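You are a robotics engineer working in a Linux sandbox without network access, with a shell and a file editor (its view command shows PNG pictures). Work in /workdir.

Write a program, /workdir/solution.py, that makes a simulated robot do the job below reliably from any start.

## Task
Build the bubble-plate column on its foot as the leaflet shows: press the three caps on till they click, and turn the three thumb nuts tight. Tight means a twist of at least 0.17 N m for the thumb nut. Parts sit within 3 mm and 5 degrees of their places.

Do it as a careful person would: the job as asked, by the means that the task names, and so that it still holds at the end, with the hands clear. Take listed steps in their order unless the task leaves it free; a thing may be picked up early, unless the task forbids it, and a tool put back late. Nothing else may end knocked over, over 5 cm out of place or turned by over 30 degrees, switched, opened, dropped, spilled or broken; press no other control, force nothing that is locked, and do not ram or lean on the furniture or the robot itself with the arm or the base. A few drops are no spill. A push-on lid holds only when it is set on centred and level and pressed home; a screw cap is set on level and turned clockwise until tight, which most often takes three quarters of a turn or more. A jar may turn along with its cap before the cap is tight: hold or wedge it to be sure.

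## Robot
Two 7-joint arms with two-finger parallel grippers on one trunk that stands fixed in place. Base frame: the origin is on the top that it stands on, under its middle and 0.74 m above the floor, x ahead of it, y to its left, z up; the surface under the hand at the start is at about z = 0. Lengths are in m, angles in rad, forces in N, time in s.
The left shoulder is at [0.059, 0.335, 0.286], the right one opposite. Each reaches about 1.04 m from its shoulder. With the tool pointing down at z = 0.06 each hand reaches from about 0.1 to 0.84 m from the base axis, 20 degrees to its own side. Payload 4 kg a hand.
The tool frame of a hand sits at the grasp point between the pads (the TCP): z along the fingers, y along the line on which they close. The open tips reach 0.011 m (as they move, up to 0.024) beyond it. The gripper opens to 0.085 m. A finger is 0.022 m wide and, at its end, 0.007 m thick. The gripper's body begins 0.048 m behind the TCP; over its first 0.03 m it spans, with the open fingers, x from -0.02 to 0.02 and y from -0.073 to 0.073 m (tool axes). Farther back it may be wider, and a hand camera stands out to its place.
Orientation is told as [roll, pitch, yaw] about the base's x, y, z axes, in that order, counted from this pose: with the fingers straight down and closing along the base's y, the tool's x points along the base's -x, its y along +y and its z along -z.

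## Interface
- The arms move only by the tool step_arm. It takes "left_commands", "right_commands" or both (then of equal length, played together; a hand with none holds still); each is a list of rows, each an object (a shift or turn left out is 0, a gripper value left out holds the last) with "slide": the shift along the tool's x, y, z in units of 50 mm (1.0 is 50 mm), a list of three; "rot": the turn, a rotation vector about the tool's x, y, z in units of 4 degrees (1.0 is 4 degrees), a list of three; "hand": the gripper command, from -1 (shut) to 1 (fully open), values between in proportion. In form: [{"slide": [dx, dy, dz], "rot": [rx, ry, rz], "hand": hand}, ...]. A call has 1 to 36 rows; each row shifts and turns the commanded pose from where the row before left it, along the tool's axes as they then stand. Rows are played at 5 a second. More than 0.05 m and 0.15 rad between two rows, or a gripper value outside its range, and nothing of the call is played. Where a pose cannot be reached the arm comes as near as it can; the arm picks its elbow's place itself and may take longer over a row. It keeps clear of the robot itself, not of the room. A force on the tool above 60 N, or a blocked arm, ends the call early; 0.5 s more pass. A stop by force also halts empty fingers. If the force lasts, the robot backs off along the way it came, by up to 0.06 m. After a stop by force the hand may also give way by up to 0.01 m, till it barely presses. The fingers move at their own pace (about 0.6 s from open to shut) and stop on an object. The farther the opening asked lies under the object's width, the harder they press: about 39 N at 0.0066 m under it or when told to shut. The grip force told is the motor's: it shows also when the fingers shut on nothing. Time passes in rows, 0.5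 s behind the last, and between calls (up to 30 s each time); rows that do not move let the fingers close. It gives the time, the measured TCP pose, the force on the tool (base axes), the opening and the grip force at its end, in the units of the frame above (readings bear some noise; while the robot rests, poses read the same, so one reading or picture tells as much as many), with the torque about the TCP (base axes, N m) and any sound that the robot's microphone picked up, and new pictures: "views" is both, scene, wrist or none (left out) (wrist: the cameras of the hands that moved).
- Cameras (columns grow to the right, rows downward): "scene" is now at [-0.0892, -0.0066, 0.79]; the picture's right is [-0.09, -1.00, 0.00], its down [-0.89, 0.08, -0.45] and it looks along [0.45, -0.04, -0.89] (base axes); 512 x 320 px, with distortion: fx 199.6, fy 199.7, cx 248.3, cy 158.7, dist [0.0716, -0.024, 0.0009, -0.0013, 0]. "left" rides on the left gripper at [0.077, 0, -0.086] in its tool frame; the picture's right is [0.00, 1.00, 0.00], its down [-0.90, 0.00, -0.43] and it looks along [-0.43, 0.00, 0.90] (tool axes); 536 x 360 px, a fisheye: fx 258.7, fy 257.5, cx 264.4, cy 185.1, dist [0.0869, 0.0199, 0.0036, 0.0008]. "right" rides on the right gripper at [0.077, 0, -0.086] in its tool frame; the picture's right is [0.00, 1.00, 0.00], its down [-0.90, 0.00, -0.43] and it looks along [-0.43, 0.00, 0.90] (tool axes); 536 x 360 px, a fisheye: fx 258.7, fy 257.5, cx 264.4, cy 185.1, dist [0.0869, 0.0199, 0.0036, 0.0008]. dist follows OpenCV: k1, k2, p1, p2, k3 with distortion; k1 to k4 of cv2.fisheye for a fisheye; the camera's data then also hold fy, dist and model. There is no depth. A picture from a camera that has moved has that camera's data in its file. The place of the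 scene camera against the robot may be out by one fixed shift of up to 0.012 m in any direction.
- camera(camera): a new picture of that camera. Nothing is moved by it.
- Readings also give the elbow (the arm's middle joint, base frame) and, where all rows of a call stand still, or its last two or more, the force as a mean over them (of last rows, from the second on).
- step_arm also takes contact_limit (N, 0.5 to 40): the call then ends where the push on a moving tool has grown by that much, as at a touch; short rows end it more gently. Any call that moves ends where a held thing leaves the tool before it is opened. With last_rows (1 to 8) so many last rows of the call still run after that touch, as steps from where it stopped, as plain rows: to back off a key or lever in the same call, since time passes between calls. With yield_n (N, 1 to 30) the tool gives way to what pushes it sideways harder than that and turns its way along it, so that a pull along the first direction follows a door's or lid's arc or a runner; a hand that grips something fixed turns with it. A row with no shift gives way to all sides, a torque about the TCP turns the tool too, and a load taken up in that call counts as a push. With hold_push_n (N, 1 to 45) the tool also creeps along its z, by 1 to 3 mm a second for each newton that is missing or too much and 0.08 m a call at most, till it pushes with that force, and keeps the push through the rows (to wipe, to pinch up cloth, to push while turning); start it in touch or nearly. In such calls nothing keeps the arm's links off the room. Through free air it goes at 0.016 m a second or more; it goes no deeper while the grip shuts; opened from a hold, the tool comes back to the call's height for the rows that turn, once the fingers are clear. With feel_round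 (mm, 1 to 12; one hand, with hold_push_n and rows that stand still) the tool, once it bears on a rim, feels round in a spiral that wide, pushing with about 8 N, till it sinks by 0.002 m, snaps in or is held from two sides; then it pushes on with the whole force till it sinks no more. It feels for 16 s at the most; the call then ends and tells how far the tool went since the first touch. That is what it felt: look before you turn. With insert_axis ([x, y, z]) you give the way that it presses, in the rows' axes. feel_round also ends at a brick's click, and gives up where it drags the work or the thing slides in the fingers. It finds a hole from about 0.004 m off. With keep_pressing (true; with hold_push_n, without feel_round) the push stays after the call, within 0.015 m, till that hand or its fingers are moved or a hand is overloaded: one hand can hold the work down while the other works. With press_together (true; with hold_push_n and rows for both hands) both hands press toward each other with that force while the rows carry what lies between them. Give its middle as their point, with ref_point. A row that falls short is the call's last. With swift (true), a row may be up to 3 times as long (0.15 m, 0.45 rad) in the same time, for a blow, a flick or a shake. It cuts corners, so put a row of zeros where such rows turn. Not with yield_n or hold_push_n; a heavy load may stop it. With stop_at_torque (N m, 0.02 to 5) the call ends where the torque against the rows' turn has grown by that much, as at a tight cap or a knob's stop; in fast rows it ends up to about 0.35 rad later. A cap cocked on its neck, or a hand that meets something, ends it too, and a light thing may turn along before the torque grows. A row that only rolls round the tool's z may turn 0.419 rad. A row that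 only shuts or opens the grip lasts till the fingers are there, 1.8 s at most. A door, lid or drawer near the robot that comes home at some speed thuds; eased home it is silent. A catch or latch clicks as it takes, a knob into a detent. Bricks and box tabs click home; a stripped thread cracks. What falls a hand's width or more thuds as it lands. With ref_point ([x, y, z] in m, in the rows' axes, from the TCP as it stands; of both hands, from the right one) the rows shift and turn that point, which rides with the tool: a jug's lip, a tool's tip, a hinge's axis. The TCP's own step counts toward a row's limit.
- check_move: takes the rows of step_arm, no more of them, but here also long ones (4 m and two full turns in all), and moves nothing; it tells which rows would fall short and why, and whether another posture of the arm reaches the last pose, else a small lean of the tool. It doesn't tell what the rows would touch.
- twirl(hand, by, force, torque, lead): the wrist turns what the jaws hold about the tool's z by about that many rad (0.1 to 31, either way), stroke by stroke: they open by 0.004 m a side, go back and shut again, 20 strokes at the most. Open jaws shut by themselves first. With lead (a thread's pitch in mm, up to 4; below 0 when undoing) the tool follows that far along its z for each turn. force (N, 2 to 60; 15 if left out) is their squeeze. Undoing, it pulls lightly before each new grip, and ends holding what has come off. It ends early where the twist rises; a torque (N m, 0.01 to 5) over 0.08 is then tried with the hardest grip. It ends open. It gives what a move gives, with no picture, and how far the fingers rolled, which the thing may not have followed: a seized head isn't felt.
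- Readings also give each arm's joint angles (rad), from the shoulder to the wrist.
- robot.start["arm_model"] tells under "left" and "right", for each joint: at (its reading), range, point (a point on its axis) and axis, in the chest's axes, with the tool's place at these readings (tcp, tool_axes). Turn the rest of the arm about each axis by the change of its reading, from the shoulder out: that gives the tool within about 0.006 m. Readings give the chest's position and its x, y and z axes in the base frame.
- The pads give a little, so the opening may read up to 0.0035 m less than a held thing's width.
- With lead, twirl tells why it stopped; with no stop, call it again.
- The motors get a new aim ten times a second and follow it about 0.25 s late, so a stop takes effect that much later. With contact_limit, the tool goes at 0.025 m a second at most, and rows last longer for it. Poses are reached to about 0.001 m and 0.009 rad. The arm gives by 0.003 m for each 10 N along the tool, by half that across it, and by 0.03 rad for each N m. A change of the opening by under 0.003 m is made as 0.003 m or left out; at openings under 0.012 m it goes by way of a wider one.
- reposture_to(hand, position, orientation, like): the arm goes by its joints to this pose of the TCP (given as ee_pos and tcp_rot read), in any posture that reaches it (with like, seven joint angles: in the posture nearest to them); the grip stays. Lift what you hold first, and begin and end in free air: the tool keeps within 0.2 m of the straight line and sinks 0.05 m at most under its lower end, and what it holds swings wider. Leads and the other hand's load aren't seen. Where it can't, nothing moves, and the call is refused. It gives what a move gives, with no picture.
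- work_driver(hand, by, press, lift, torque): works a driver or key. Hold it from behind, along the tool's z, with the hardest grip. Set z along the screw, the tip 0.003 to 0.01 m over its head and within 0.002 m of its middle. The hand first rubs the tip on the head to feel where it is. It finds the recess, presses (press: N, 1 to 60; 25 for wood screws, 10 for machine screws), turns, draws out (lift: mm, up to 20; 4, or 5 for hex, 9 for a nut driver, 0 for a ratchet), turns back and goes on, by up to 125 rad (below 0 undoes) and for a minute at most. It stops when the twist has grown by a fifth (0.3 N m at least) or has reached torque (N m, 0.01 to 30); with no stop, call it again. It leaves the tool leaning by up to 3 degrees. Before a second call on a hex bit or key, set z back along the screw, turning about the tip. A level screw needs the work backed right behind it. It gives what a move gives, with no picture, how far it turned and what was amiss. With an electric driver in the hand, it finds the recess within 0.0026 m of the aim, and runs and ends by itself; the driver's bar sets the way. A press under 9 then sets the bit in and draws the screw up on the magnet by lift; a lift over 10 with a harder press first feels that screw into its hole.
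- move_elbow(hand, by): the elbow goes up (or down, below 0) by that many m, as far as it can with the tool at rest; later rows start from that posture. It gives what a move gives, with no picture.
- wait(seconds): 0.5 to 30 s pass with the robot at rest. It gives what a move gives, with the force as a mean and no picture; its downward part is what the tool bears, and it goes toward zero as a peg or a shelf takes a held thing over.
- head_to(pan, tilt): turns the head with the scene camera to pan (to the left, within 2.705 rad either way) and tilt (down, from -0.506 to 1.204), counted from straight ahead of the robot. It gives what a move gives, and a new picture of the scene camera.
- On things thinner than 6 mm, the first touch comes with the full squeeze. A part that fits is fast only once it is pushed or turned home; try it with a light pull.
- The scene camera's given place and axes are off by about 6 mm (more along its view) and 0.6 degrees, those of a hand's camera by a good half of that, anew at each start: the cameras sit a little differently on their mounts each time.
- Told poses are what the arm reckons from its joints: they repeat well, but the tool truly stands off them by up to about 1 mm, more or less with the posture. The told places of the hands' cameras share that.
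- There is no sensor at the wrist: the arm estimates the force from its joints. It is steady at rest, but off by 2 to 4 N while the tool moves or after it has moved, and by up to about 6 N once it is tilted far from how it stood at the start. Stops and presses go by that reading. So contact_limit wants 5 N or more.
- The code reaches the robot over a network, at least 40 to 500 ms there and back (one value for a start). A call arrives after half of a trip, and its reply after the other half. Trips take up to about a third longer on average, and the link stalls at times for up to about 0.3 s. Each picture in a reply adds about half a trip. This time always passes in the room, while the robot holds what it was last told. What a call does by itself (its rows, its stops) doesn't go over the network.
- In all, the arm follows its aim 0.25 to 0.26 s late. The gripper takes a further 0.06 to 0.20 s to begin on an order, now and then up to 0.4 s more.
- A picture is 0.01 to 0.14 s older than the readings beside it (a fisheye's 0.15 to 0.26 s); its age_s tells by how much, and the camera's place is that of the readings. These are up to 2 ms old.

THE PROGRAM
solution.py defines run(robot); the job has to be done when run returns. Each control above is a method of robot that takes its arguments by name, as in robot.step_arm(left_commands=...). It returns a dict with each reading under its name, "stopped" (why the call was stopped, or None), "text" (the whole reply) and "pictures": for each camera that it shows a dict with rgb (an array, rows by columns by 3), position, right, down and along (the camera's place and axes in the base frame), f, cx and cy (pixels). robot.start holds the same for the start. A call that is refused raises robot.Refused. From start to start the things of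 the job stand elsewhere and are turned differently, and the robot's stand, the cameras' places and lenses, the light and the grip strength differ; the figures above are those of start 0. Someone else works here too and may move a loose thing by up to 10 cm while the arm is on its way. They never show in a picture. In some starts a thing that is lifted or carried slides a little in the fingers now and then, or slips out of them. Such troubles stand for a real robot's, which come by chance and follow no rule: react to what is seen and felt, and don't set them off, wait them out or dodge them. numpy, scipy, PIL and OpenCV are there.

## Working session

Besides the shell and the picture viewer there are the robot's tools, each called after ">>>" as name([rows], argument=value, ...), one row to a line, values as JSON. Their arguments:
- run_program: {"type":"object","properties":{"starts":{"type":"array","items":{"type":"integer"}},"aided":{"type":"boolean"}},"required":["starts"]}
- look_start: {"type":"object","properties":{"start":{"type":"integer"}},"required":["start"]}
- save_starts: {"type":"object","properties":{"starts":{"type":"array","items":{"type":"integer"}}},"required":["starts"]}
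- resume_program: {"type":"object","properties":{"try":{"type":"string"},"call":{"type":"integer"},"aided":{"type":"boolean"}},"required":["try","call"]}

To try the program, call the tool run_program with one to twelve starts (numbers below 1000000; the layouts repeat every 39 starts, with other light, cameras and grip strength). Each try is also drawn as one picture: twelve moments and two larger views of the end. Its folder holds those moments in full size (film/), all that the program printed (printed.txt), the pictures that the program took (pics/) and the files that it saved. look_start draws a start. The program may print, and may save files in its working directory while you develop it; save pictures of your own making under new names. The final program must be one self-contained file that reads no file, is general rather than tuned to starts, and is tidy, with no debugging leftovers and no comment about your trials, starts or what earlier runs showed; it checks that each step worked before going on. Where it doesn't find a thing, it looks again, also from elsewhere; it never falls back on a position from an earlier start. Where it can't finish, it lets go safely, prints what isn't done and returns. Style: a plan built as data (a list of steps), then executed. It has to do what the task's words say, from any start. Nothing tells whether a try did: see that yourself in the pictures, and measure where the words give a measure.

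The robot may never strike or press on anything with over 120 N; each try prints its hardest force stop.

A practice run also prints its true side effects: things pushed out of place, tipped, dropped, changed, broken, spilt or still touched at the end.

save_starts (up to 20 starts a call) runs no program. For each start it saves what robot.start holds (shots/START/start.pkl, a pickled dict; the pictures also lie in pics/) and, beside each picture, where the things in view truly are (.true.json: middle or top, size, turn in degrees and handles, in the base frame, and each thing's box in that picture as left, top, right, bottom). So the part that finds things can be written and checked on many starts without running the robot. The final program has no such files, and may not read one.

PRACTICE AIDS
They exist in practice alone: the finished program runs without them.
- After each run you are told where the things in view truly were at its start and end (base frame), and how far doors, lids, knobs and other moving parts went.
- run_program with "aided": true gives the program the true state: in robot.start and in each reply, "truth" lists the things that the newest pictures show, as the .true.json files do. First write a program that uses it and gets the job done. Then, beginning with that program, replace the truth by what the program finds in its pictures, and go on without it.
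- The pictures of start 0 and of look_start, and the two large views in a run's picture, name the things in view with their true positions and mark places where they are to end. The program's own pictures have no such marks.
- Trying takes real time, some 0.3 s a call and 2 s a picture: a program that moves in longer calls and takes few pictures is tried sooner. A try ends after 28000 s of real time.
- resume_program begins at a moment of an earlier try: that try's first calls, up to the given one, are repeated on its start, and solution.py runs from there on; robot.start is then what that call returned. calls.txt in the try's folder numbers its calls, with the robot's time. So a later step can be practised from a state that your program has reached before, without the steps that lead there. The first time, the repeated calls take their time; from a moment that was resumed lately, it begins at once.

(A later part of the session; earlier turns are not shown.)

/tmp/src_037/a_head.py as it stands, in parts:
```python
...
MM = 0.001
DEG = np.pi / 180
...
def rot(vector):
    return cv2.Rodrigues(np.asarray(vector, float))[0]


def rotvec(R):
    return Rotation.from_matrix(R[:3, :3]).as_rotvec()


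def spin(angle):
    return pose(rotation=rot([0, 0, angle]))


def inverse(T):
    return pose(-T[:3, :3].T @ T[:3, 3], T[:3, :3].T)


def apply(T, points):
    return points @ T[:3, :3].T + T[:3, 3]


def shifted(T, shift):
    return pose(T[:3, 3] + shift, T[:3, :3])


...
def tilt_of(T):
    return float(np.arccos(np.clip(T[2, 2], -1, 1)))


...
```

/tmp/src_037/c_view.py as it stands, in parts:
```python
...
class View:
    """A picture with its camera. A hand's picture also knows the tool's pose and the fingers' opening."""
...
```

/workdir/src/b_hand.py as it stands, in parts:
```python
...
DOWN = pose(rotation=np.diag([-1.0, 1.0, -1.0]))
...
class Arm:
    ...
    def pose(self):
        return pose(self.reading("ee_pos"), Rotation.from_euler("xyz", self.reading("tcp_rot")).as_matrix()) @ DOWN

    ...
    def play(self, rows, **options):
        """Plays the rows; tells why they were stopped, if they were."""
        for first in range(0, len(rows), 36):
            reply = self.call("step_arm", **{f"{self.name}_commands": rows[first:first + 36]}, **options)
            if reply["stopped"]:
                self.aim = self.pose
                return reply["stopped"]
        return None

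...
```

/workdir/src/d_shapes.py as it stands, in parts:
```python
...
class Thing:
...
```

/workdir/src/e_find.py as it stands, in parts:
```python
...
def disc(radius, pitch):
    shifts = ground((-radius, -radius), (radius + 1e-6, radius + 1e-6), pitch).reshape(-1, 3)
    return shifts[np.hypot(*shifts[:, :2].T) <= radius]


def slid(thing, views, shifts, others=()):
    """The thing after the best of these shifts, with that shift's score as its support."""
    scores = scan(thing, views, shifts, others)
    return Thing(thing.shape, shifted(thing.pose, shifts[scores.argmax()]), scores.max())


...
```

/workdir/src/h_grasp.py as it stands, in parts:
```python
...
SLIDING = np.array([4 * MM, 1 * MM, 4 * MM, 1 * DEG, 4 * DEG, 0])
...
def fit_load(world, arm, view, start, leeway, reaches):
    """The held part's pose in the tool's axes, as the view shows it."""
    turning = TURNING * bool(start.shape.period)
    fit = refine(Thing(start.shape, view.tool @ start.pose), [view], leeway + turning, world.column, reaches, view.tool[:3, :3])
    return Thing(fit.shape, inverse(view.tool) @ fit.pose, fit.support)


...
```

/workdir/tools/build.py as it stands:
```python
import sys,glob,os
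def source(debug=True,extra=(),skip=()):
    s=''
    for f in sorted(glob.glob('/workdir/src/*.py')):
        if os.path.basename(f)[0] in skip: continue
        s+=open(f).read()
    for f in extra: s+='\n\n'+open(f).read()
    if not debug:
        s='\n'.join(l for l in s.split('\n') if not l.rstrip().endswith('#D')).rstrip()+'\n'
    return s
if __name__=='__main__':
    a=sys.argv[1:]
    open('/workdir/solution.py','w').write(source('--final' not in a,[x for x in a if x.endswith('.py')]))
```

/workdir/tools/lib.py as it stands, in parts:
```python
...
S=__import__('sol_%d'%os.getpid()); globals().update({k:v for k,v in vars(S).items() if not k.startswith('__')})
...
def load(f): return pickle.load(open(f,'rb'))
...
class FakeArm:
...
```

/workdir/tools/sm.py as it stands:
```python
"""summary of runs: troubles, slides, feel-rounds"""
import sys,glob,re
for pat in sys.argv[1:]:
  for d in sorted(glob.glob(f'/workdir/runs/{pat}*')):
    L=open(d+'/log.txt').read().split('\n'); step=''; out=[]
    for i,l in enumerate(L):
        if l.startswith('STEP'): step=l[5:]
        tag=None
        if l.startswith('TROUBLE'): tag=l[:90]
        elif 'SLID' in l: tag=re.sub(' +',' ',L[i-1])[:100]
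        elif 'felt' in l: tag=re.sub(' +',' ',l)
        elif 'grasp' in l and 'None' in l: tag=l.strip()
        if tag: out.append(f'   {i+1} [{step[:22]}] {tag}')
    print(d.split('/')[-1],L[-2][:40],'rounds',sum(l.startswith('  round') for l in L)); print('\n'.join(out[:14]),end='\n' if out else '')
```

```bash
cd /workdir; f=runs/040_start58/log.txt; sed -n '/STEP set cap 3/,$p' $f | grep -v "picture v" | sed 's/  */ /g; s/step_arm //; s/F \[[^]]*\]//' | cut -c1-200 | grep -v "^ \[.*\(move_elbow\)" | tail -62
```

```text
 [778] l=4 p [558.4 271.6 44.7] yaw -179.9 tilt 0.2  w 0.0196 q [ 0.1 0.8 -0.1 1.6 0.1 0.7 -0.2] 
 [781] l=10 p [557.9 271.3 124.7] yaw 180.0 tilt 0.2  w 0.0196 q [ 0. 0.6 -0.1 1.6 0.1 0.9 -0.2] 
 [785] l=4 p [557.2 271. 190.2] yaw -179.9 tilt 0.2  w 0.0 q [ 0. 0.6 -0.1 1.5 0.1 1.1 -0.2] stopped in row 3 (left hand): the held thing left the tool; the commanded pose is now the measured one 
TROUBLE the left arm was stopped in row 3 (left hand): the held thing left the tool; the commanded pose is now the measured one
 [787] l=1 p [557.3 270.9 190.1] yaw 180.0 tilt 0.2  w 0.0079 q [ 0. 0.6 -0.1 1.5 0.1 1.1 -0.2] 
 [789] l=4 p [557. 271. 202.2] yaw 180.0 tilt 0.2  w 0.0079 q [ 0. 0.5 -0.1 1.5 0.1 1.1 -0.2] 
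 [790] l=1 p [557. 271.1 202.1] yaw 180.0 tilt 0.2  w 0.0079 q [ 0. 0.5 -0.1 1.5 0.1 1.1 -0.2] 
STEP set cap 3 on its riser
 [796] l=23 p [552.4 301.7 229.7] yaw -74.8 tilt 0.1  w 0.0847 q [ 0.3 0.5 0.3 1.5 -0.2 1.2 -1.7] 
 [802] l=22 p [587.6 258.8 229. ] yaw -179.8 tilt 0.1  w 0.0847 q [ 0.1 0.6 -0.1 1.3 0.1 1.3 -0.2] 
 [809] l=26 p [547.6 241.5 229.3] yaw 60.0 tilt 0.1  w 0.0847 q [-0.2 0.6 -0.6 1.4 0.4 1.2 1.6] 
 blob [550. 241.] 115 cap/0/0 0.47
 found cap [549.5 242.9 0.1] yaw -0.0 tilt 0.0 0.47
 [814] l=4 p [555. 252.8 110.4] yaw 60.1 tilt 0.1  w 0.0847 q [ 0.1 0.7 -0.1 1.6 0.1 0.9 1.9] 
 [820] l=24 p [539.6 250.4 111.4] yaw 165.1 tilt 0.0  w 0.0847 q [ 0.4 0.6 0.4 1.7 -0.3 0.9 0.4] 
 [827] l=24 p [538.3 229. 110.8] yaw -89.9 tilt 0.2  w 0.0847 q [ 0.7 0.8 0.9 1.7 -0.7 1. -1.2] 
 again cap [549.2 238.7 -0.4] yaw 0.0 tilt 0.2 0.4
 blob [549. 239.] 49 cap/0/-0 0.42 cap/180/21 0.32 cap/91/11 0.66
 grasp cap None
 grasp cap None
 grasp cap ('right', 5.05, 0.0266, '[-19.3 -1.4 25.4] yaw -176.0 tilt 60.0', 'tool', '[545.3 225.9 29.7] yaw 80.4 tilt 30.8')
 [844] l=19 p [158.2 601.8 380.1] yaw -109.7 tilt 0.1  w 0.0847 q [-0.5 -0.1 0.6 1.7 0.1 1.5 -0.1] 
 [854] r=36 p [347.5 151.5 187.9] yaw -25.2 tilt 0.2  w 0.0847 q [ 0.9 0.7 -0.2 1.2 0.1 1.2 1.6] 
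 [855] r=2 p [301.5 190. 177.3] yaw -14.7 tilt 0.2  w 0.0847 q [ 1. 0.7 -0.2 1.2 0.2 1.2 1.6] 
 [856] r=1 p [304.5 190. 178.7] yaw -15.2 tilt 0.1  w 0.0847 q [ 1. 0.7 -0.2 1.2 0.2 1.2 1.6] 
 [863] r=23 p [320.6 213.6 178.9] yaw -120.2 tilt 0.2  w 0.0847 q [ 1.2 0.8 0.2 1.1 -0.2 1.3 0. ] 
 [869] r=23 p [327.7 190. 178.3] yaw 134.6 tilt 0.2  w 0.0847 q [ 1.4 0.8 0.7 1.2 -0.5 1.3 -1.6] 
 [874] r=9 p [539.4 225.7 114.4] yaw 80.2 tilt 30.8  w 0.0264 q [ 0.9 0.9 0.3 1.3 -0.8 0.7 -1.9] 
 track cap [ 0.3 -0.4 -0.1] 0.76 0.76
 -> [551.4 250.4 10.4] yaw 84.8 tilt 89.7 TRUE-EST [-0.8 1. -0.5] yaw -10.0 tilt 90
 [880] r=20 contact_limit=8 p [543.5 227. 55.7] yaw 81.8 tilt 29.9  w 0.0264 q [ 0.9 1. 0.2 1.2 -0.8 0.6 -1.9] 
 crept [ 0.7 -1.1 -0.2] [-0.08 -0.08 0.02]
 track cap [-0.4 -0.1 0. ] 0.76 0.76
 -> [551.2 250.4 10.5] yaw 84.6 tilt 90.1 TRUE-EST [-0.5 1. -0.5] yaw -10.0 tilt 90
 [885] r=14 contact_limit=8 p [545.1 225.1 28.5] yaw 81.5 tilt 30.2  w 0.0264 q [ 0.8 1. 0.2 1.3 -0.9 0.5 -1.8] 
 crept [0.6 0.4 1.4] [-0.14 -0.02 -0.13]
 track cap [-0.1 -0.2 -0.1] 0.81 0.81
 -> [551.2 250.7 10.3] yaw 84.8 tilt 90.4 TRUE-EST [-0.5 0.7 -0.2] yaw -10.0 tilt 90
 [887] r=1 p [545.1 225.1 28.3] yaw 81.4 tilt 30.4  w 0.0191 q [ 0.8 1. 0.2 1.3 -0.9 0.5 -1.8] 
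 held [ 14. -0.1 -28.8] yaw 0.1 tilt 60.2 0.62 planned [ 12.3 0. -29.5] yaw 0.0 tilt 60.0 free [ 14. -0.1 -29.2] yaw 0.2 tilt 59.1
 [890] r=4 p [545.4 224.7 38.8] yaw 81.4 tilt 30.4  w 0.0191 q [ 0.8 1. 0.2 1.3 -0.8 0.6 -1.8] 
 [893] r=8 p [545.9 225.4 113.7] yaw 81.5 tilt 30.2  w 0.0191 q [ 0.9 0.9 0.3 1.2 -0.8 0.7 -1.9] 
TROUBLE the cap sits badly in the fingers
 [897] r=5 p [546.3 225.3 125.8] yaw 81.5 tilt 30.2  w 0.0191 q [ 0.9 0.9 0.3 1.2 -0.8 0.7 -2. ] 
 [898] r=1 p [546.3 225.2 126. ] yaw 81.5 tilt 30.4  w 0.0191 q [ 0.9 0.9 0.3 1.2 -0.8 0.7 -2. ] 
TROUBLE in recovery the cap sits badly in the fingers
 [901] r=5 p [546.1 225.6 138.2] yaw 81.5 tilt 30.4  w 0.0191 q [ 0.9 0.9 0.3 1.2 -0.8 0.7 -2. ] 
 [902] r=1 p [545.9 225.1 137.6] yaw 81.5 tilt 30.3  w 0.0191 q [ 0.9 0.9 0.3 1.2 -0.8 0.7 -2. ] 
TROUBLE in recovery the cap sits badly in the fingers
 [906] r=5 p [545.7 225. 150. ] yaw 81.5 tilt 30.4  w 0.0191 q [ 0.9 0.9 0.3 1.2 -0.7 0.8 -2. ] 
 [907] r=1 p [545.7 224.9 150.1] yaw 81.4 tilt 30.4  w 0.0191 q [ 0.9 0.9 0.3 1.2 -0.7 0.8 -2. ] 
TROUBLE in recovery the cap sits badly in the fingers
STEP take the hands away
 [916] r=36 contact_limit=6 p [546.9 226.4 83.5] yaw 81.4 tilt 30.3  w 0.0191 q [ 0.9 1. 0.2 1.2 -0.8 0.6 -1.9] 
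 [923] r=36 contact_limit=6 p [548.5 227.1 28. ] yaw 81.5 tilt 30.5  w 0.0191 q [ 0.8 1. 0.2 1.2 -0.8 0.5 -1.8] stopped in row 34 (right hand): the force on the tool changed by as much as was asked; t
 [925] r=1 p [548.1 226.8 28.1] yaw 81.5 tilt 30.5  w 0.0275 q [ 0.8 1. 0.2 1.2 -0.8 0.5 -1.8] 
 [926] r=4 p [546.8 226.4 39.7] yaw 81.5 tilt 30.5  w 0.0275 q [ 0.8 1. 0.2 1.2 -0.8 0.6 -1.8] 
 [928] r=8 p [542.1 227.4 114.6] yaw 81.6 tilt 30.5  w 0.0275 q [ 0.9 0.9 0.3 1.2 -0.8 0.7 -1.9] 
 [931] r=3 p [542. 228.3 220.6] yaw 81.5 tilt 30.5  w 0.0275 q [ 0.9 0.8 0.3 1.1 -0.7 0.9 -2.1] 
 [939] r=36 p [ 158.9 -600.8 384.8] yaw 110.1 tilt 0.3  w 0.0275 q [-0.4 -0.1 0.8 1.7 0.1 1.5 -0.1] 
 [941] r=1 p [ 159.2 -602.7 380.4] yaw 109.6 tilt 0.3  w 0.0275 q [-0.4 -0.1 0.8 1.7 0.1 1.5 -0.1] 
END 8 20 99
```

```bash
cd /workdir; f=runs/040_start54/log.txt; sed -n '416,483p' $f | grep -v "picture v" | sed 's/  */ /g; s/step_arm //; s/q \[[^]]*\]//; s/insert_axis=\[[^]]*\]//; s/stopped in row/row/; s/the force on the tool changed by as much as was asked; the commanded pose now li/TOUCH/' | cut -c1-260 | sed -n '12,60p'; grep -n "feel_round" runs/040_start54/calls.txt | cut -c1-200; ls runs/040_start54 | grep -v "^v[0-9]"
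```

```text
 -> [189.6 22.8 -0.2] yaw -108.0 tilt 0.2 TRUE-EST [-0.5 0.2 0.7] yaw 35.0 tilt 0
 [936] r=1 p [190.6 27.4 33.5] yaw -108.1 tilt 0.3 F [-0.5, 2.1, 0.9] w 0.0192  
 held [ 4.5 0.4 -33.6] yaw 0.1 tilt 0.1 0.83 planned [ 4. 0. -34.4] yaw 0.0 tilt 0.0 free [ 4.3 0.4 -33.2] yaw 0.1 tilt 0.3
 [940] r=2 p [190.5 27. 36.8] yaw -108.1 tilt 0.3 F [-0.2, 1.1, -1.3] w 0.0192  
 [942] r=1 p [190.4 26.9 36.6] yaw -108.1 tilt 0.3 F [-0.3, 1.1, -1.3] w 0.0192  
 [945] r=3 p [190.3 27.3 44.4] yaw -108.1 tilt 0.3 F [-0.5, 0.7, -1.9] w 0.0192  
 [949] r=8 p [190.6 27.5 118.8] yaw -108.1 tilt 0.3 F [1.5, 1.1, 0.4] w 0.0192  
 [954] r=3 p [190.3 27.4 179. ] yaw -108.1 tilt 0.3 F [1.5, 1.6, -3.4] w 0.0192  
 [958] r=17 p [354.9 -19.2 178.7] yaw 152.6 tilt 0.5 F [0.0, 2.5, -0.5] w 0.0192  
 [959] r=2 p [354. -19.1 139.2] yaw 152.7 tilt 0.4 F [0.4, 2.1, -0.4] w 0.0192  
 load [ 0.1 -0. -0.2] [-0. -0.7 -0. ] 0.84 0.71 TRUE-EST [0.3 0.1 0.7] yaw -62.0 tilt 0
 [962] r=1 p [354.2 -18.9 139.4] yaw 152.7 tilt 0.4 F [0.5, 2.2, -0.3] w 0.0192  
 [966] r=8 contact_limit=8 p [354.5 -20.2 110.1] yaw 152.6 tilt 0.1 F [1.2, 2.0, 1.5] w 0.0192  
 crept [-0.2 0.4 0.2] [ 0.11 -0.12 0. ]
 load [-3.2 -0.2 5.7] [1. 2.3 0. ] 0.84 0.59 TRUE-EST [0.7 0.4 0.7] yaw -62.0 tilt 0
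 SLID
 [971] r=2 p [359.3 -20.7 110.3] yaw 160.4 tilt 2.5 F [0.5, 1.6, 0.4] w 0.0192  
 [973] r=1 contact_limit=8 p [358.6 -20.3 110.5] yaw 160.8 tilt 2.5 F [0.9, 0.6, 0.3] w 0.0192  
 crept [ 0.6 -0.3 -0.4] [ 0.14 -0.15 0.18]
 [978] r=14 contact_limit=6 p [358.9 -20.2 99.5] yaw 160.9 tilt 2.5 F [0.5, -0.2, 2.9] w 0.0192  
 [981] r=1 contact_limit=6 p [359.1 -20.2 99.4] yaw 160.9 tilt 2.5 F [0.2, -0.5, 5.2] w 0.0192  
 [985] r=20 contact_limit=6 p [360.1 -20.5 97.1] yaw 160.9 tilt 2.5 F [1.4, 0.5, -1.4] w 0.0192  row 9 (right hand): the force on the tool changed by as much as was asked; the commanded pose now l 
 lower [ 0. -0.2 6.8]
 [998] r=8 hold_push_n=10  feel_round=4 p [354.6 -19.9 80.5] yaw 161.9 tilt 2.2 F [2.6, 3.2, 0.3] w 0.0192  row 8 (right hand): it sank and bears again, or is held from two sides; the commanded pose is now t {'the right tool went since the first touch': [-0.00
 felt [-4.2 0.3 -9.5]
 lower [-4.2 0.3 -9.5]
TROUBLE nothing bears the cap
 [1002] r=5 p [354.6 -20. 91.7] yaw 161.9 tilt 2.2 F [1.7, 2.6, -5.8] w 0.0192  
 [1003] r=5 p [354.5 -19.7 137.4] yaw 161.9 tilt 2.2 F [0.7, 1.7, -5.1] w 0.0192  
 [1006] r=2 p [354.9 -20.3 180.1] yaw 161.9 tilt 2.2 F [1.6, 2.1, -4.2] w 0.0192  
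 [1014] r=36 p [430.4 157.4 180.8] yaw -28.9 tilt 2.6 F [1.4, 0.3, -4.0] w 0.0192  
 [1016] r=1 p [432. 162.9 181.1] yaw -24.0 tilt 2.3 F [0.4, -0.3, -3.8] w 0.0192  
 [1017] r=3 p [431.7 162.6 128.4] yaw -24.1 tilt 2.6 F [-0.2, -0.4, -2.0] w 0.0192  
 load [ 3.4 -0. -9.2] [-0. 0.7 -0. ] 0.59 0.73 TRUE-EST [-3.1 1.3 9.9] yaw 126.0 tilt 2
 SLID
 [1020] r=1 p [434.8 162.1 128.1] yaw -24.1 tilt 3.0 F [-1.3, 0.4, -3.2] w 0.0192  
 [1030] r=36 contact_limit=8 p [436.3 162.7 52.7] yaw -24.1 tilt 3.4 F [0.2, 1.4, -2.9] w 0.0192  
 [1031] r=4 contact_limit=8 p [436.1 162.8 44.2] yaw -24.1 tilt 3.4 F [0.5, 2.6, -3.1] w 0.0192  
 crept [-1.3 -1.1 -0.7] [ 0.2 0.1 -0.01]
 load [ 0.1 -0. -0.1] [-0. 0.3 0. ] 0.73 0.73 TRUE-EST [-0.4 -0.1 0.8] yaw 126.0 tilt 1
 [1034] r=1 p [436.1 162.9 44.5] yaw -24.1 tilt 3.4 F [0.5, 2.6, -3.3] w 0.0192  
 [1037] r=2 contact_limit=8 p [434.8 162.1 38.3] yaw -24.0 tilt 3.3 F [0.5, 1.8, -4.3] w 0.0192  
 crept [-0.2 -0.1 -0.2] [-0.25 0.15 0.05]
 [1042] r=10 contact_limit=6 p [434.6 161.9 32.6] yaw -24.0 tilt 3.2 F [1.2, 1.8, -1.6] w 0.0192  row 10 (right hand): the force on the tool changed by as much as was asked; the commanded pose now 
 lower [-0.1 0.3 2.8]
 [1045] r=1 p [434.7 162. 32.7] yaw -24.1 tilt 3.2 F [1.2, 1.6, -2.3] w 0.0192  
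 [1048] r=1 p [434.8 162.4 33. ] yaw -24.1 tilt 3.2 F [1.7, 3.2, 0.4] w 0.0352  
 [1050] r=4 p [434.9 161.9 44.3] yaw -24.1 tilt 3.2 F [1.8, 1.1, -1.0] w 0.0352  
 [1052] r=7 p [434.3 160.9 109.2] yaw -24.1 tilt 3.2 F [0.0, 1.4, -1.8] w 0.0352  
calls.txt
film
film.png
log.txt
pics
printed.txt
solution.py
table.pkl
```

```bash
cd /workdir; python3 tools/sm.py 040 | grep -v "grasp .* None\|no way to take\|sits badly"; f=runs/040_start56/log.txt; n=$(grep -n "slid off" $f | cut -d: -f1); sed -n "$((n-22)),$((n+26))p" $f | grep -v "picture v" | sed 's/  */ /g; s/step_arm //; s/q \[[^]]*\]//; s/insert_axis=\[[^]]*\]//; s/stopped in row/row/; s/the force on the tool changed by as much as was asked; the commanded pose now li/TOUCH/' | cut -c1-200
```

```text
040_start45 END 20 20 151 rounds 4
   663 [slide the flange onto ] TROUBLE the flange is no longer in its place
040_start53 END 20 20 144 rounds 4
040_start54 END 8 20 6401 rounds 0
   227 [put the pipe into the ]  load [-0.2 -0.3 -0.6] [ 0.5 -2.1 -0. ] 0.58 0.6 TRUE-EST [-0.4 0.8 1.4] yaw 148.0 tilt 0
   235 [put the pipe into the ]  load [-0.2 -0. 0.6] [ 0.7 2.3 -0. ] 0.6 0.61 TRUE-EST [-0.1 -0.4 0.3] yaw -152.0 tilt 3
   448 [set cap 3 on its riser]  load [-3.2 -0.2 5.7] [1. 2.3 0. ] 0.84 0.59 TRUE-EST [0.7 0.4 0.7] yaw -62.0 tilt 0
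   457 [set cap 3 on its riser]  felt [-4.2 0.3 -9.5]
   459 [set cap 3 on its riser] TROUBLE nothing bears the cap
   468 [set cap 3 on its riser]  load [ 3.4 -0. -9.2] [-0. 0.7 -0. ] 0.59 0.73 TRUE-EST [-3.1 1.3 9.9] yaw 126.0 tilt 2
040_start56 END 20 20 169 rounds 4
   510 [stand the glass on the]  load [ 0. -0.3 4.1] [ 0. -0.1 0. ] 0.54 0.52 TRUE-EST [ 0.2 -0.7 -5.4] yaw -168.0 tilt 0
   564 [lay the gasket on the ] TROUBLE the left arm was stopped in row 13 (left hand): the held thing left the tool; the 
   688 [slide the flange onto ]  load [-0.1 -0.2 2.3] [-0.3 0.5 -0.2] 0.83 0.6 TRUE-EST [-1.2 -0.4 -2.9] yaw 153.0 tilt 0
   700 [slide the flange onto ]  felt [3.9 6.1 3.5]
   703 [slide the flange onto ] TROUBLE the flange has slid off its place
   711 [slide the flange onto ]  load [-0.6 0.1 -3.6] [-0.2 11.5 -1.2] 0.6 0.62 TRUE-EST [-1.3 -0.1 2.6] yaw 159.0 tilt 12
040_start57 END 20 20 145 rounds 4
   210 [put the pipe into the ]  load [ 3.1 -0.1 -1.4] [0.4 8.1 0. ] 0.64 0.49 TRUE-EST [-0.8 0.4 -0. ] yaw -90.0 tilt 1
   218 [put the pipe into the ]  load [-1.4 0.4 1.8] [-0.5 -0.1 0. ] 0.49 0.46 TRUE-EST [ 1.4 2.3 -1.4] yaw 146.0 tilt 7
   227 [put the pipe into the ]  felt [ 1. 1.4 -1.3]
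040_start58 END 8 20 99 rounds 0
   415 [set cap 3 on its riser] TROUBLE the left arm was stopped in row 3 (left hand): the held thing left the tool; the c
040_start59 END 20 20 132 rounds 4
040_start60 END 20 20 196 rounds 5
   420 [set cap 3 on its riser]  load [-0.5 -0. -1.7] [ 0. -0. 0.] 0.81 0.79 TRUE-EST [-0.2 0.4 3.7] yaw 66.0 tilt 0
   481 [stand the glass on the] TROUBLE the left arm was stopped in row 8 (left hand): the held thing left the tool; the c
   928 [set nut 3 on its rod]  load [-0.1 0. 3.5] [-0. 1.2 -0. ] 0.94 0.72 TRUE-EST [-0.1 0.3 -3.4] yaw 46.0 tilt 0
 [1298] l=8 p [411.6 -39.4 125.6] yaw 146.3 tilt 0.3 F [-1.4, 0.6, -5.7] w 0.0348  
 [1301] l=5 p [411.8 -39.2 221.7] yaw 146.3 tilt 0.3 F [-0.6, 1.8, -4.5] w 0.0348  
 [1303] l=7 p [339.8 100.5 221.7] yaw 120.3 tilt 0.6 F [0.1, 0.7, -3.6] w 0.0348  
 [1304] l=2 p [340.3 100.1 189.6] yaw 120.3 tilt 0.5 F [-0.5, 0.6, -2.8] w 0.0343  
 [1306] l=1 p [341.3 100.3 187.9] yaw 119.8 tilt 0.4 F [-0.7, 1.0, -4.1] w 0.0343  
 load [-0.1 -0.2 2.3] [-0.3 0.5 -0.2] 0.83 0.6 TRUE-EST [-1.2 -0.4 -2.9] yaw 153.0 tilt 0
 SLID
 [1308] l=1 p [341.1 100.2 187.2] yaw 119.8 tilt 0.4 F [0.3, 0.8, -3.2] w 0.0343  
 [1310] l=1 contact_limit=8 p [340. 100.3 185. ] yaw 119.2 tilt 0.4 F [0.3, 1.5, -3.7] w 0.0343  
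 crept [ 0.4 -0.1 -0.3] [-0.15 0. -0.52]
 load [ 0. 0. -0.] [0. 0. 0.6] 0.6 0.6 TRUE-EST [-0.5 -0.6 -0.3] yaw 153.0 tilt 0
 [1312] l=1 p [340.2 100.2 185.3] yaw 119.3 tilt 0.4 F [0.4, 1.4, -3.8] w 0.0343  
 [1314] l=2 contact_limit=8 p [340.9 100.1 178.8] yaw 119.8 tilt 0.4 F [-0.7, 1.8, -4.5] w 0.0343  
 crept [-0.2 0.3 0.2] [-0.15 0.01 -0. ]
 [1317] l=14 contact_limit=6 p [340.8 99.9 175.4] yaw 119.8 tilt 0.3 F [-0.1, 2.0, -2.6] w 0.0343  row 7 (left hand): TOUCH 
 lower [ 0.1 -0.2 12.4]
 [1332] l=8 hold_push_n=10  feel_round=4 p [344.6 106.2 166.5] yaw 118.4 tilt 0.5 F [0.4, 0.4, -1.9] w 0.034  row 8 (left hand): it sank and bears again, or is held from two sides; the commanded pose 
 felt [3.9 6.1 3.5]
 [1333] l=4 contact_limit=6 p [344.4 106.3 166.5] yaw 118.4 tilt 0.5 F [-0.3, 0.1, -2.1] w 0.034  row 4 (left hand): TOUCH 
 lower [3.8 6.2 3.5]
TROUBLE the flange has slid off its place
 [1337] l=5 p [344.7 106.3 177.8] yaw 118.4 tilt 0.5 F [-0.6, 0.9, -4.3] w 0.034  
 [1338] l=2 p [344.6 106.1 187.5] yaw 118.5 tilt 0.4 F [-1.2, 0.7, -4.5] w 0.034  
 [1340] l=2 p [345.3 106.3 220.1] yaw 118.5 tilt 0.4 F [-0.2, 0.5, -5.2] w 0.034  
 [1344] l=16 p [ 400.4 -100.7 219.4] yaw 119.9 tilt 0.2 F [-1.5, 1.1, -5.0] w 0.034  
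 [1346] l=4 p [ 400.4 -100.4 127.5] yaw 119.9 tilt 0.2 F [-0.1, 0.0, -2.9] w 0.034  
 load [-0.6 0.1 -3.6] [-0.2 11.5 -1.2] 0.6 0.62 TRUE-EST [-1.3 -0.1 2.6] yaw 159.0 tilt 12
 SLID
 [1348] l=1 p [ 400.2 -100.1 132.5] yaw 119.9 tilt 0.2 F [-1.2, 0.7, -4.9] w 0.034  
 [1354] l=25 p [402.2 -96.1 123.2] yaw -121.6 tilt 11.7 F [0.3, 0.5, -4.3] w 0.034  
 [1356] l=1 p [402.5 -96.6 123.3] yaw -121.6 tilt 11.7 F [-1.3, 0.7, -3.5] w 0.034  
 [1362] l=20 contact_limit=8 p [402.4 -95.3 49.1] yaw -121.2 tilt 11.7 F [0.0, 0.5, -3.3] w 0.034  
 crept [-0.1 -1.1 -0.6] [-0.03 0.1 0.35]
 load [-0.1 0.3 0.1] [ 0.4 -0.3 0.1] 0.62 0.63 TRUE-EST [-1.1 -1.1 -0.7] yaw -83.0 tilt 0
 [1364] l=1 p [402.6 -95.3 49.4] yaw -121.2 tilt 11.7 F [0.0, 0.5, -3.4] w 0.034  
 [1366] l=2 contact_limit=8 p [403.4 -96.5 42.9] yaw -121.8 tilt 11.6 F [0.1, 0.0, -3.7] w 0.034  
 crept [-0.9 0.2 -0.4] [-0.05 -0.02 -0.27]
 [1369] l=10 contact_limit=6 p [401.7 -96. 35.7] yaw -121.2 tilt 11.6 F [0.3, 0.3, -4.1] w 0.034  
 [1372] l=10 contact_limit=6 p [401.8 -96.2 35.5] yaw -121.2 tilt 11.6 F [-0.6, -0.3, -2.0] w 0.034  row 5 (left hand): TOUCH 
 lower [-0.9 0.2 0.6]
 [1375] l=1 p [401.6 -96.2 35.5] yaw -121.2 tilt 11.6 F [0.1, 1.6, -4.7] w 0.034  
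 [1377] l=1 p [401.6 -96.2 35.6] yaw -121.2 tilt 11.6 F [-1.1, 1.2, 0.1] w 0.0508  
 [1378] l=4 p [401.6 -96. 47.5] yaw -121.2 tilt 11.6 F [-0.6, 0.8, -0.7] w 0.0508  
 [1380] l=7 p [401.4 -96.5 112.8] yaw -121.2 tilt 11.6 F [-0.6, 1.3, 0.0] w 0.0508  
STEP slide the flange onto the rods
```

```bash
cd /workdir; cat > /tmp/ld.py <<'E'
import sys,re; sys.path.insert(0,'/workdir/tools')
from lib import *
S.note=lambda *a:None
def view(run,n):
    d=load(f'/workdir/runs/{run}/v{n:03d}.pkl'); p=dict(d['pic']); p['rgb']=cv2.imdecode(p['rgb'],1)
    a=FakeArm(d['hand']); a.camera_fix=d['fix']; v=View(p,a,d['tool'],d['width']); v.truth=d['truth']; return v
def true_in_hand(v,shape):
    near=[t for t in v.truth if shape.name in t['name'].split()[-1]]
    if not near: return None
    P=[apply(inverse(v.tool),np.array(t['centre'])) for t in near]
    i=int(np.argmin([np.linalg.norm(p-[0,0,0.025]) for p in P])); return P[i],near[i]['tilt']
def events(run):
    L=open(f'/workdir/runs/{run}/log.txt').read().split('\n'); p=0; shape=None; out=[]; touched=False
    for i,l in enumerate(L):
        m=re.match(r'\s+picture v(\d+)',l)
        if m: p=int(m.group(1))
        m=re.match(r'\s+track (\w+)',l)
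        if m: shape=m.group(1)
        m=re.match(r'\s+held .* free \[(.*?)\] yaw (\S+) tilt (\S+)',l)
        if m: out.append(dict(run=run,shape=shape,hold=p,pos=[float(x)*MM for x in m.group(1).split()],yaw=float(m.group(2))*DEG,tilt=float(m.group(3))*DEG,checks=[])); touched=False
        if l.startswith('    lower'): touched=True
        if l.startswith('    load') and out: out[-1]['checks'].append((p,i+1,touched,'SLID' in L[i+1]))
    return out
if __name__=='__main__':
    from multiprocessing import Pool
    def work(run):
        E=[]
        for e in events(run):
            if not e['checks']: continue
            shape=getattr(S,e['shape'].upper()); v=view(run,e['hold']); t0=true_in_hand(v,shape)
            if t0 is None: continue
            class W: column=[]
            fits=[fit_load(W,None,v,Thing(shape,inverse(DOWN)@pose(e['pos'],rot([0,s*e['tilt'],0]))@spin(e['yaw'])),SLIDING,(2,1.5,1.5)) for s in (1,-1)]
            f=max(fits,key=lambda f:f.support); e['pose']=f.pose; e['support']=f.support; e['true']=[]
            for c in e['checks']:
                w=view(run,c[0]); t=true_in_hand(w,shape)
                e['true'].append(None if t is None else (t[0]-t0[0],t[1],tilt_of(w.tool@f.pose)/DEG))
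            E.append(e)
        return E
    runs=[d.split('/')[-1] for d in sorted(glob.glob('/workdir/runs/0[2-9][0-9]*')) if int(d.split('/')[-1][:3]) in (29,34,36,37,38,39,40) or int(d.split('/')[-1][:3])>40]
    E=sum(Pool(os.cpu_count()).map(work,runs),[]); pickle.dump(E,open('/tmp/loads.pkl','wb'))
    print(len(E),'holds',sum(len(e['checks']) for e in E),'checks')
    for e in E:
        for k,(c,t) in enumerate(zip(e['checks'],e['true'])):
            if t and (c[3] or np.linalg.norm(t[0])>2.6*MM or abs(t[1]-t[2])>3.5) : print(e['run'],c[1],e['shape'],f"lean{e['tilt']/DEG:.0f}",k,'touched'*c[2],'SLID'*c[3],np.round(t[0]/MM,1),f"tilt {t[1]} vs {t[2]:.0f}")
E
nproc; time python3 /tmp/ld.py | sed 's/  */ /g'
```

```text
2
364 holds 732 checks
029_start0 157 pipe lean1 0 SLID [-0.9 -0. 0.5] tilt 1 vs 1
029_start1 269 pipe lean1 0 SLID [-0.5 -1.1 -0.4] tilt 0 vs 0
029_start1 807 nut lean1 0 SLID [-1.2 -0.2 -0.3] tilt 1 vs 1
029_start1 815 nut lean1 1 SLID [ 0.2 -0. -0.3] tilt 3 vs 4
029_start9 154 plate lean0 0 SLID [-1.1 0.9 0.7] tilt 4 vs 0
029_start9 160 plate lean0 1 [-1.8 0.3 0.8] tilt 0 vs 4
029_start9 313 pipe lean2 0 SLID [-0.1 0.6 -0.1] tilt 3 vs 3
029_start9 583 glass lean0 0 SLID [0.2 1.1 3.4] tilt 0 vs 0
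029_start9 592 glass lean0 1 SLID [-1.5 -0.7 9.2] tilt 0 vs 0
034_start16 766 flange lean0 0 SLID [ 0.4 -0.1 4.4] tilt 0 vs 0
034_start16 772 flange lean0 1 [ 0.2 -0.2 4.7] tilt 0 vs 0
034_start16 985 nut lean0 0 SLID [-0.8 -0.8 2.7] tilt 0 vs 0
034_start16 991 nut lean0 1 [ 0.2 -0.9 2.9] tilt 0 vs 1
034_start4 440 cap lean0 0 SLID [ 0.5 0.9 -1.7] tilt 0 vs 0
034_start4 1689 nut lean1 0 SLID [-0.6 0. -0. ] tilt 89 vs 0
034_start4 1697 nut lean1 1 SLID [-0.5 -0.5 -0.3] tilt 82 vs 12
034_start9 222 pipe lean0 0 SLID [-0.3 1.4 0.8] tilt 1 vs 0
034_start9 228 pipe lean0 1 SLID [0.4 1.2 1.2] tilt 1 vs 1
034_start9 662 gasket lean1 0 SLID [-0.3 0. 0.5] tilt 2 vs 0
037_start2 234 pipe lean104 0 SLID [ 0.5 -0.1 0. ] tilt 88 vs 92
037_start2 240 pipe lean104 1 SLID [0.4 0.5 0.8] tilt 90 vs 94
037_start2 961 nut lean29 0 [ 0.4 0. -0.2] tilt 5 vs 0
037_start2 966 nut lean29 1 [0.5 0.2 0.1] tilt 5 vs 1
037_start25 860 nut lean150 0 SLID [-0.2 -0. 0.7] tilt 105 vs 104
037_start25 1084 cap lean42 0 SLID [-0.5 0.3 0.8] tilt 1 vs 3
037_start25 1248 nut lean149 0 SLID [ 0.7 -0. 0.1] tilt 105 vs 104
038_start4 433 cap lean0 0 SLID [ 0.3 1. -1.8] tilt 0 vs 0
038_start4 679 flange lean0 0 SLID [ 0.8 0.6 10.6] tilt 0 vs 0
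038_start4 685 flange lean0 1 [1.2 0.8 9.8] tilt 0 vs 0
038_start9 876 cap lean1 1 SLID [0.8 0.1 0.4] tilt 1 vs 1
038_start9 1459 nut lean139 0 [1.5 2.1 0.5] tilt 104 vs 109
038_start9 1464 nut lean139 1 [1.2 1.9 0.6] tilt 104 vs 109
039_start42 784 nut lean1 0 SLID [ 0.6 -0.5 0.1] tilt 1 vs 1
039_start42 792 nut lean1 1 SLID [-0.2 -0.5 -0.1] tilt 2 vs 3
039_start46 681 glass lean1 0 SLID [-1. 0.6 5.2] tilt 0 vs 0
039_start46 687 glass lean1 1 [-0. 0.3 4.9] tilt 0 vs 0
039_start46 1198 nut lean61 1 SLID [ 0.3 0.5 -0.5] tilt 1 vs 1
039_start46 1243 nut lean0 0 SLID [ 0.6 -0. 6.1] tilt 0 vs 1
039_start46 1251 nut lean0 1 [0.8 0.2 5.4] tilt 0 vs 1
039_start47 833 nut lean2 0 SLID [-0.5 -0.3 -0. ] tilt 0 vs 1
039_start49 527 gasket lean1 0 SLID [-1.2 0.3 0.1] tilt 3 vs 1
039_start52 224 pipe lean1 1 SLID [-1.3 -1.2 0.1] tilt 1 vs 1
040_start54 226 pipe lean2 0 SLID [ 0.3 -0.1 -0.9] tilt 0 vs 2
040_start54 234 pipe lean2 1 SLID [-0.6 0.1 -0.4] tilt 3 vs 4
040_start54 447 cap lean0 1 SLID [ 0.4 -0.1 -0.1] tilt 0 vs 0
040_start54 467 cap lean0 2 touched SLID [-0.3 0.5 -3.7] tilt 2 vs 3
040_start54 474 cap lean0 3 touched [ 0.4 0.2 -3.7] tilt 1 vs 4
040_start56 509 glass lean1 1 SLID [-0.3 -0.4 4.6] tilt 0 vs 0
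040_start56 687 flange lean0 0 SLID [ 0.1 -0.2 2.4] tilt 0 vs 0
040_start56 710 flange lean0 2 touched SLID [-0.3 -0.4 -0.7] tilt 12 vs 0
040_start56 718 flange lean0 3 touched [-1.7 -1.9 -0.8] tilt 0 vs 12
040_start57 209 pipe lean1 0 SLID [-0.6 -0.7 0.1] tilt 1 vs 1
040_start57 217 pipe lean1 1 SLID [ 0.4 -0.3 0.2] tilt 7 vs 7
040_start60 419 cap lean1 0 SLID [-0.5 0.2 -2.8] tilt 0 vs 0
040_start60 425 cap lean1 1 [-1.1 0.7 -3. ] tilt 0 vs 0
040_start60 927 nut lean0 0 SLID [-0.1 0.3 3.2] tilt 0 vs 0
040_start60 937 nut lean0 1 [0.3 0.3 3.3] tilt 1 vs 1
real	0m9.546s
user	0m16.999s
sys	0m0.783s
```

```bash
cd /workdir; cat > /tmp/ld2.py <<'E'
import sys; sys.path.insert(0,'/tmp')
from ld import *
from multiprocessing import Pool
class W: column=[]
FIRM=np.array([0.15*MM,0.3*MM,0.15*MM,0.15*DEG,0.15*DEG,0])
def hyp(v,before):
    shape=before.shape; R=v.tool[:3,:3]
    def fit(T,lee,re=(2,1.5,1.5)): return fit_load(W,None,v,Thing(shape,T),lee,re)
    h0=fit(before.pose,FIRM,(1.5,1.5))
    down=-R[2]; ds=np.arange(1.5,14,0.5)*MM
    lee=FIRM+np.r_[np.abs(down)*0.7*MM,0,0,0]
    h1=max((fit(shifted(before.pose,d*down),lee,(1.5,1.5)) for d in np.arange(1.5,14,1.0)*MM),key=lambda t:t.support)
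    now=fit(before.pose,SLIDING)
    shifts = disc(0.012, MM)[:, [0, 2, 1]] @ R.T
    guesses = [slid(Thing(shape, v.tool @ pose(rotation=rot([0, pitch * DEG, 0])) @ before.pose), [v], shifts) for pitch in range(-20, 21, 4)]
    g=max(guesses,key=lambda t:t.support); wide=fit(inverse(v.tool)@g.pose,SLIDING,(3,2,1.5,1.5))
    return h0,h1,max(now,wide,key=lambda t:t.support)
def work(e):
    shape=getattr(S,e['shape'].upper()); before=Thing(shape,e['pose'],e['support']); out=[]
    for k,(c,t) in enumerate(zip(e['checks'],e['true'])):
        v=view(e['run'],c[0]); H=hyp(v,before)
        if t: out.append((e['run'],c[1],e['shape'],k,c[2],t,before.support,[(h.support,h.middle-before.middle,np.linalg.norm(rotvec(h.pose@inverse(before.pose)))/DEG) for h in H]))
    return out
if __name__=='__main__':
    E=load('/tmp/loads.pkl'); O=sum(Pool(2).map(work,E,8),[]); pickle.dump(O,open('/tmp/loads2.pkl','wb'))
E
time python3 /tmp/ld2.py; cat > /tmp/ld3.py <<'E'
import pickle,numpy as np
O=pickle.load(open('/tmp/loads2.pkl','rb'))
def show(o): print(o[0][:3]+'/'+o[0][9:],o[1],o[2],o[3],'T'*o[4],np.round(o[5][0]*1e3,1),f"t{o[5][1]}/{o[5][2]:.0f} b{o[6]:.2f}",*(f"| {s:.2f} {np.round(d*1e3,1)[[0,2]]} {r:.0f}" for s,d,r in o[7]))
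real=[o for o in O if o[5][0][2]>0.002 or o[4]]; rest=[o for o in O if not(o[5][0][2]>0.002 or o[4])]
for o in real: show(o)
print('--- H1 margins'); 
for o in sorted([o for o in rest if np.linalg.norm(o[7][1][1])>0.0012],key=lambda o:o[7][0][0]-o[7][1][0])[:8]: show(o)
print('--- H2 margins')
for o in sorted(rest,key=lambda o:o[7][0][0]-o[7][2][0])[:16]: show(o)
print('--- low H0')
for o in sorted(rest,key=lambda o:o[7][0][0]/o[6])[:6]: show(o)
E
python3 /tmp/ld3.py | sed 's/  */ /g'
```

```text
029/9 583 glass 0 [0.2 1.1 3.4] t0/0 b0.51 | 0.34 [-0. 0.1] 0 | 0.56 [-0.3 4. ] 0 | 0.58 [-0.6 4.2] 0
029/9 592 glass 1 [-1.5 -0.7 9.2] t0/0 b0.51 | 0.35 [-0.1 0. ] 0 | 0.56 [-0.2 9.5] 0 | 0.57 [-0.4 9.6] 0
034/16 766 flange 0 [ 0.4 -0.1 4.4] t0/0 b0.81 | 0.30 [-0. -0.1] 1 | 0.79 [0. 4.2] 0 | 0.79 [0. 4.2] 0
034/16 772 flange 1 [ 0.2 -0.2 4.7] t0/0 b0.81 | 0.27 [-0. -0.] 0 | 0.78 [0. 4.2] 0 | 0.78 [0. 4.2] 0
034/16 985 nut 0 [-0.8 -0.8 2.7] t0/0 b0.95 | 0.17 [-0. -0.] 0 | 0.85 [-0. 2.8] 0 | 0.86 [-0.1 2.9] 0
034/16 991 nut 1 [ 0.2 -0.9 2.9] t0/1 b0.95 | 0.17 [-0. -0.] 0 | 0.83 [-0. 2.7] 0 | 0.85 [-0.2 3. ] 0
038/4 679 flange 0 [ 0.8 0.6 10.6] t0/0 b0.82 | 0.24 [ 0. -0.] 0 | 0.77 [-0.1 10.3] 2 | 0.77 [-0.1 10.4] 2
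038/4 685 flange 1 [1.2 0.8 9.8] t0/0 b0.82 | 0.22 [0.2 0.1] 1 | 0.77 [-0.1 10.4] 1 | 0.78 [-0.1 10.4] 2
039/46 681 glass 0 [-1. 0.6 5.2] t0/0 b0.51 | 0.28 [-0.2 -0. ] 0 | 0.52 [-0.1 5.1] 0 | 0.53 [-0.3 5.3] 0
039/46 687 glass 1 [-0. 0.3 4.9] t0/0 b0.51 | 0.31 [-0.1 0. ] 0 | 0.51 [-0.3 5. ] 0 | 0.53 [-0.5 5.3] 0
039/46 1243 nut 0 [ 0.6 -0. 6.1] t0/1 b0.91 | 0.17 [0. 0.] 0 | 0.77 [-0. 6.3] 0 | 0.77 [-0.2 6.5] 0
039/46 1251 nut 1 [0.8 0.2 5.4] t0/1 b0.91 | 0.19 [-0. -0.] 0 | 0.83 [0.1 6. ] 0 | 0.82 [0.1 6.1] 1
040/54 467 cap 2 T [-0.3 0.5 -3.7] t2/3 b0.84 | 0.25 [-0.1 -0.1] 0 | 0.40 [0.2 6.7] 0 | 0.74 [-0.1 -3.2] 3
040/54 474 cap 3 T [ 0.4 0.2 -3.7] t1/4 b0.84 | 0.30 [-0.1 -0.1] 0 | 0.39 [0.3 6.4] 0 | 0.62 [-2. -0.9] 13
040/56 509 glass 1 [-0.3 -0.4 4.6] t0/0 b0.54 | 0.37 [ 0.2 -0. ] 0 | 0.51 [-0. 3.9] 0 | 0.52 [0. 4.1] 0
040/56 687 flange 0 [ 0.1 -0.2 2.4] t0/0 b0.83 | 0.29 [0. 0.] 1 | 0.57 [-0. 2.3] 1 | 0.60 [-0.1 2.3] 1
040/56 693 flange 1 [ 0.6 -0.9 2.2] t0/1 b0.83 | 0.28 [0.1 0.1] 1 | 0.57 [-0. 2.3] 1 | 0.60 [-0. 2.3] 1
040/56 710 flange 2 T [-0.3 -0.4 -0.7] t12/0 b0.83 | 0.30 [ 0.1 -0. ] 0 | 0.24 [-0. 2.4] 0 | 0.59 [-1.3 -0.9] 12
040/56 718 flange 3 T [-1.7 -1.9 -0.8] t0/12 b0.83 | 0.21 [0. 0.1] 0 | 0.24 [1.6 7.7] 0 | 0.63 [-0.8 -1.2] 12
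040/60 927 nut 0 [-0.1 0.3 3.2] t0/0 b0.94 | 0.26 [-0. -0.] 0 | 0.70 [-0. 3.3] 0 | 0.72 [-0.1 3.5] 1
040/60 937 nut 1 [0.3 0.3 3.3] t1/1 b0.94 | 0.22 [0. 0.] 0 | 0.86 [0. 3.2] 0 | 0.86 [-0.2 3.5] 0
--- H1 margins
034/9 669 gasket 1 [0.3 0.6 0.8] t1/2 b0.87 | 0.43 [0.1 0.1] 0 | 0.64 [-0. 2.4] 0 | 0.72 [0.1 0.9] 2
034/9 662 gasket 0 [-0.3 0. 0.5] t2/0 b0.87 | 0.45 [0. 0.1] 0 | 0.66 [0. 2.1] 0 | 0.73 [0.1 1.1] 2
038/4 441 cap 1 [ 0.2 1.1 -2. ] t1/1 b0.86 | 0.24 [-0.1 -0.1] 0 | 0.39 [0. 1.3] 0 | 0.80 [-0.5 -0.9] 1
039/49 533 gasket 1 [-1. -0.8 -0.8] t2/4 b0.90 | 0.36 [0.1 0.1] 0 | 0.50 [0. 1.8] 0 | 0.58 [ 0.4 -0.8] 3
029/9 160 plate 1 [-1.8 0.3 0.8] t0/4 b0.70 | 0.29 [0. 0.2] 0 | 0.43 [-0.6 4. ] 0 | 0.70 [-0.1 1. ] 4
029/9 154 plate 0 [-1.1 0.9 0.7] t4/0 b0.70 | 0.31 [-0.1 0.1] 1 | 0.44 [-0.3 1.8] 1 | 0.69 [0.2 1.1] 5
034/9 228 pipe 1 [0.4 1.2 1.2] t1/1 b0.76 | 0.55 [0.1 0.1] 0 | 0.68 [-0. 1.4] 0 | 0.71 [-0.3 1.8] 0
040/60 419 cap 0 [-0.5 0.2 -2.8] t0/0 b0.81 | 0.22 [0. 0.] 0 | 0.35 [-0.1 6.9] 0 | 0.79 [-0.2 -2.2] 0
--- H2 margins
040/60 419 cap 0 [-0.5 0.2 -2.8] t0/0 b0.81 | 0.22 [0. 0.] 0 | 0.35 [-0.1 6.9] 0 | 0.79 [-0.2 -2.2] 0
038/4 441 cap 1 [ 0.2 1.1 -2. ] t1/1 b0.86 | 0.24 [-0.1 -0.1] 0 | 0.39 [0. 1.3] 0 | 0.80 [-0.5 -0.9] 1
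040/60 425 cap 1 [-1.1 0.7 -3. ] t0/0 b0.81 | 0.28 [0. 0.] 0 | 0.38 [-0. 6.3] 0 | 0.75 [ 0.5 -3.1] 0
038/4 433 cap 0 [ 0.3 1. -1.8] t0/0 b0.86 | 0.33 [-0.2 -0.1] 0 | 0.33 [-0. 7.9] 0 | 0.75 [-0.8 -0.4] 1
029/9 160 plate 1 [-1.8 0.3 0.8] t0/4 b0.70 | 0.29 [0. 0.2] 0 | 0.43 [-0.6 4. ] 0 | 0.70 [-0.1 1. ] 4
029/9 154 plate 0 [-1.1 0.9 0.7] t4/0 b0.70 | 0.31 [-0.1 0.1] 1 | 0.44 [-0.3 1.8] 1 | 0.69 [0.2 1.1] 5
034/9 669 gasket 1 [0.3 0.6 0.8] t1/2 b0.87 | 0.43 [0.1 0.1] 0 | 0.64 [-0. 2.4] 0 | 0.72 [0.1 0.9] 2
034/9 662 gasket 0 [-0.3 0. 0.5] t2/0 b0.87 | 0.45 [0. 0.1] 0 | 0.66 [0. 2.1] 0 | 0.73 [0.1 1.1] 2
039/47 833 nut 0 [-0.5 -0.3 -0. ] t0/1 b0.83 | 0.58 [-0.1 -0.1] 0 | 0.54 [-0. -0.1] 0 | 0.84 [-0.5 -0.1] 3
039/49 527 gasket 0 [-1.2 0.3 0.1] t3/1 b0.90 | 0.40 [0.1 0.2] 0 | 0.51 [0.1 1.6] 0 | 0.64 [ 0.2 -0.4] 3
039/42 275 cap 0 [-0.8 -1.2 0. ] t0/2 b0.63 | 0.58 [-0. -0.] 0 | 0.59 [-0.1 0.1] 0 | 0.81 [-1.3 1.4] 2
039/49 533 gasket 1 [-1. -0.8 -0.8] t2/4 b0.90 | 0.36 [0.1 0.1] 0 | 0.50 [0. 1.8] 0 | 0.58 [ 0.4 -0.8] 3
040/54 226 pipe 0 [ 0.3 -0.1 -0.9] t0/2 b0.60 | 0.37 [0. 0.] 0 | 0.41 [-0. 1.1] 0 | 0.59 [-0.1 -0.7] 2
040/54 234 pipe 1 [-0.6 0.1 -0.4] t3/4 b0.60 | 0.39 [-0.1 -0.1] 0 | 0.36 [-0.1 2.9] 0 | 0.61 [-0.5 0.1] 1
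034/4 446 cap 1 [ 0. 0.4 -1.2] t0/0 b0.83 | 0.54 [-0.2 -0.2] 0 | 0.38 [-0.1 8.5] 0 | 0.75 [-0.7 0.1] 0
039/46 353 cap 0 [0.1 0. 0.4] t0/2 b0.63 | 0.58 [ 0. -0.] 0 | 0.47 [-0. 1.8] 0 | 0.78 [ 1.3 -1.2] 2
--- low H0
040/60 419 cap 0 [-0.5 0.2 -2.8] t0/0 b0.81 | 0.22 [0. 0.] 0 | 0.35 [-0.1 6.9] 0 | 0.79 [-0.2 -2.2] 0
038/4 441 cap 1 [ 0.2 1.1 -2. ] t1/1 b0.86 | 0.24 [-0.1 -0.1] 0 | 0.39 [0. 1.3] 0 | 0.80 [-0.5 -0.9] 1
040/60 425 cap 1 [-1.1 0.7 -3. ] t0/0 b0.81 | 0.28 [0. 0.] 0 | 0.38 [-0. 6.3] 0 | 0.75 [ 0.5 -3.1] 0
038/4 433 cap 0 [ 0.3 1. -1.8] t0/0 b0.86 | 0.33 [-0.2 -0.1] 0 | 0.33 [-0. 7.9] 0 | 0.75 [-0.8 -0.4] 1
039/49 533 gasket 1 [-1. -0.8 -0.8] t2/4 b0.90 | 0.36 [0.1 0.1] 0 | 0.50 [0. 1.8] 0 | 0.58 [ 0.4 -0.8] 3
029/9 160 plate 1 [-1.8 0.3 0.8] t0/4 b0.70 | 0.29 [0. 0.2] 0 | 0.43 [-0.6 4. ] 0 | 0.70 [-0.1 1. ] 4
real	1m13.834s
user	2m23.060s
sys	0m1.304s
```

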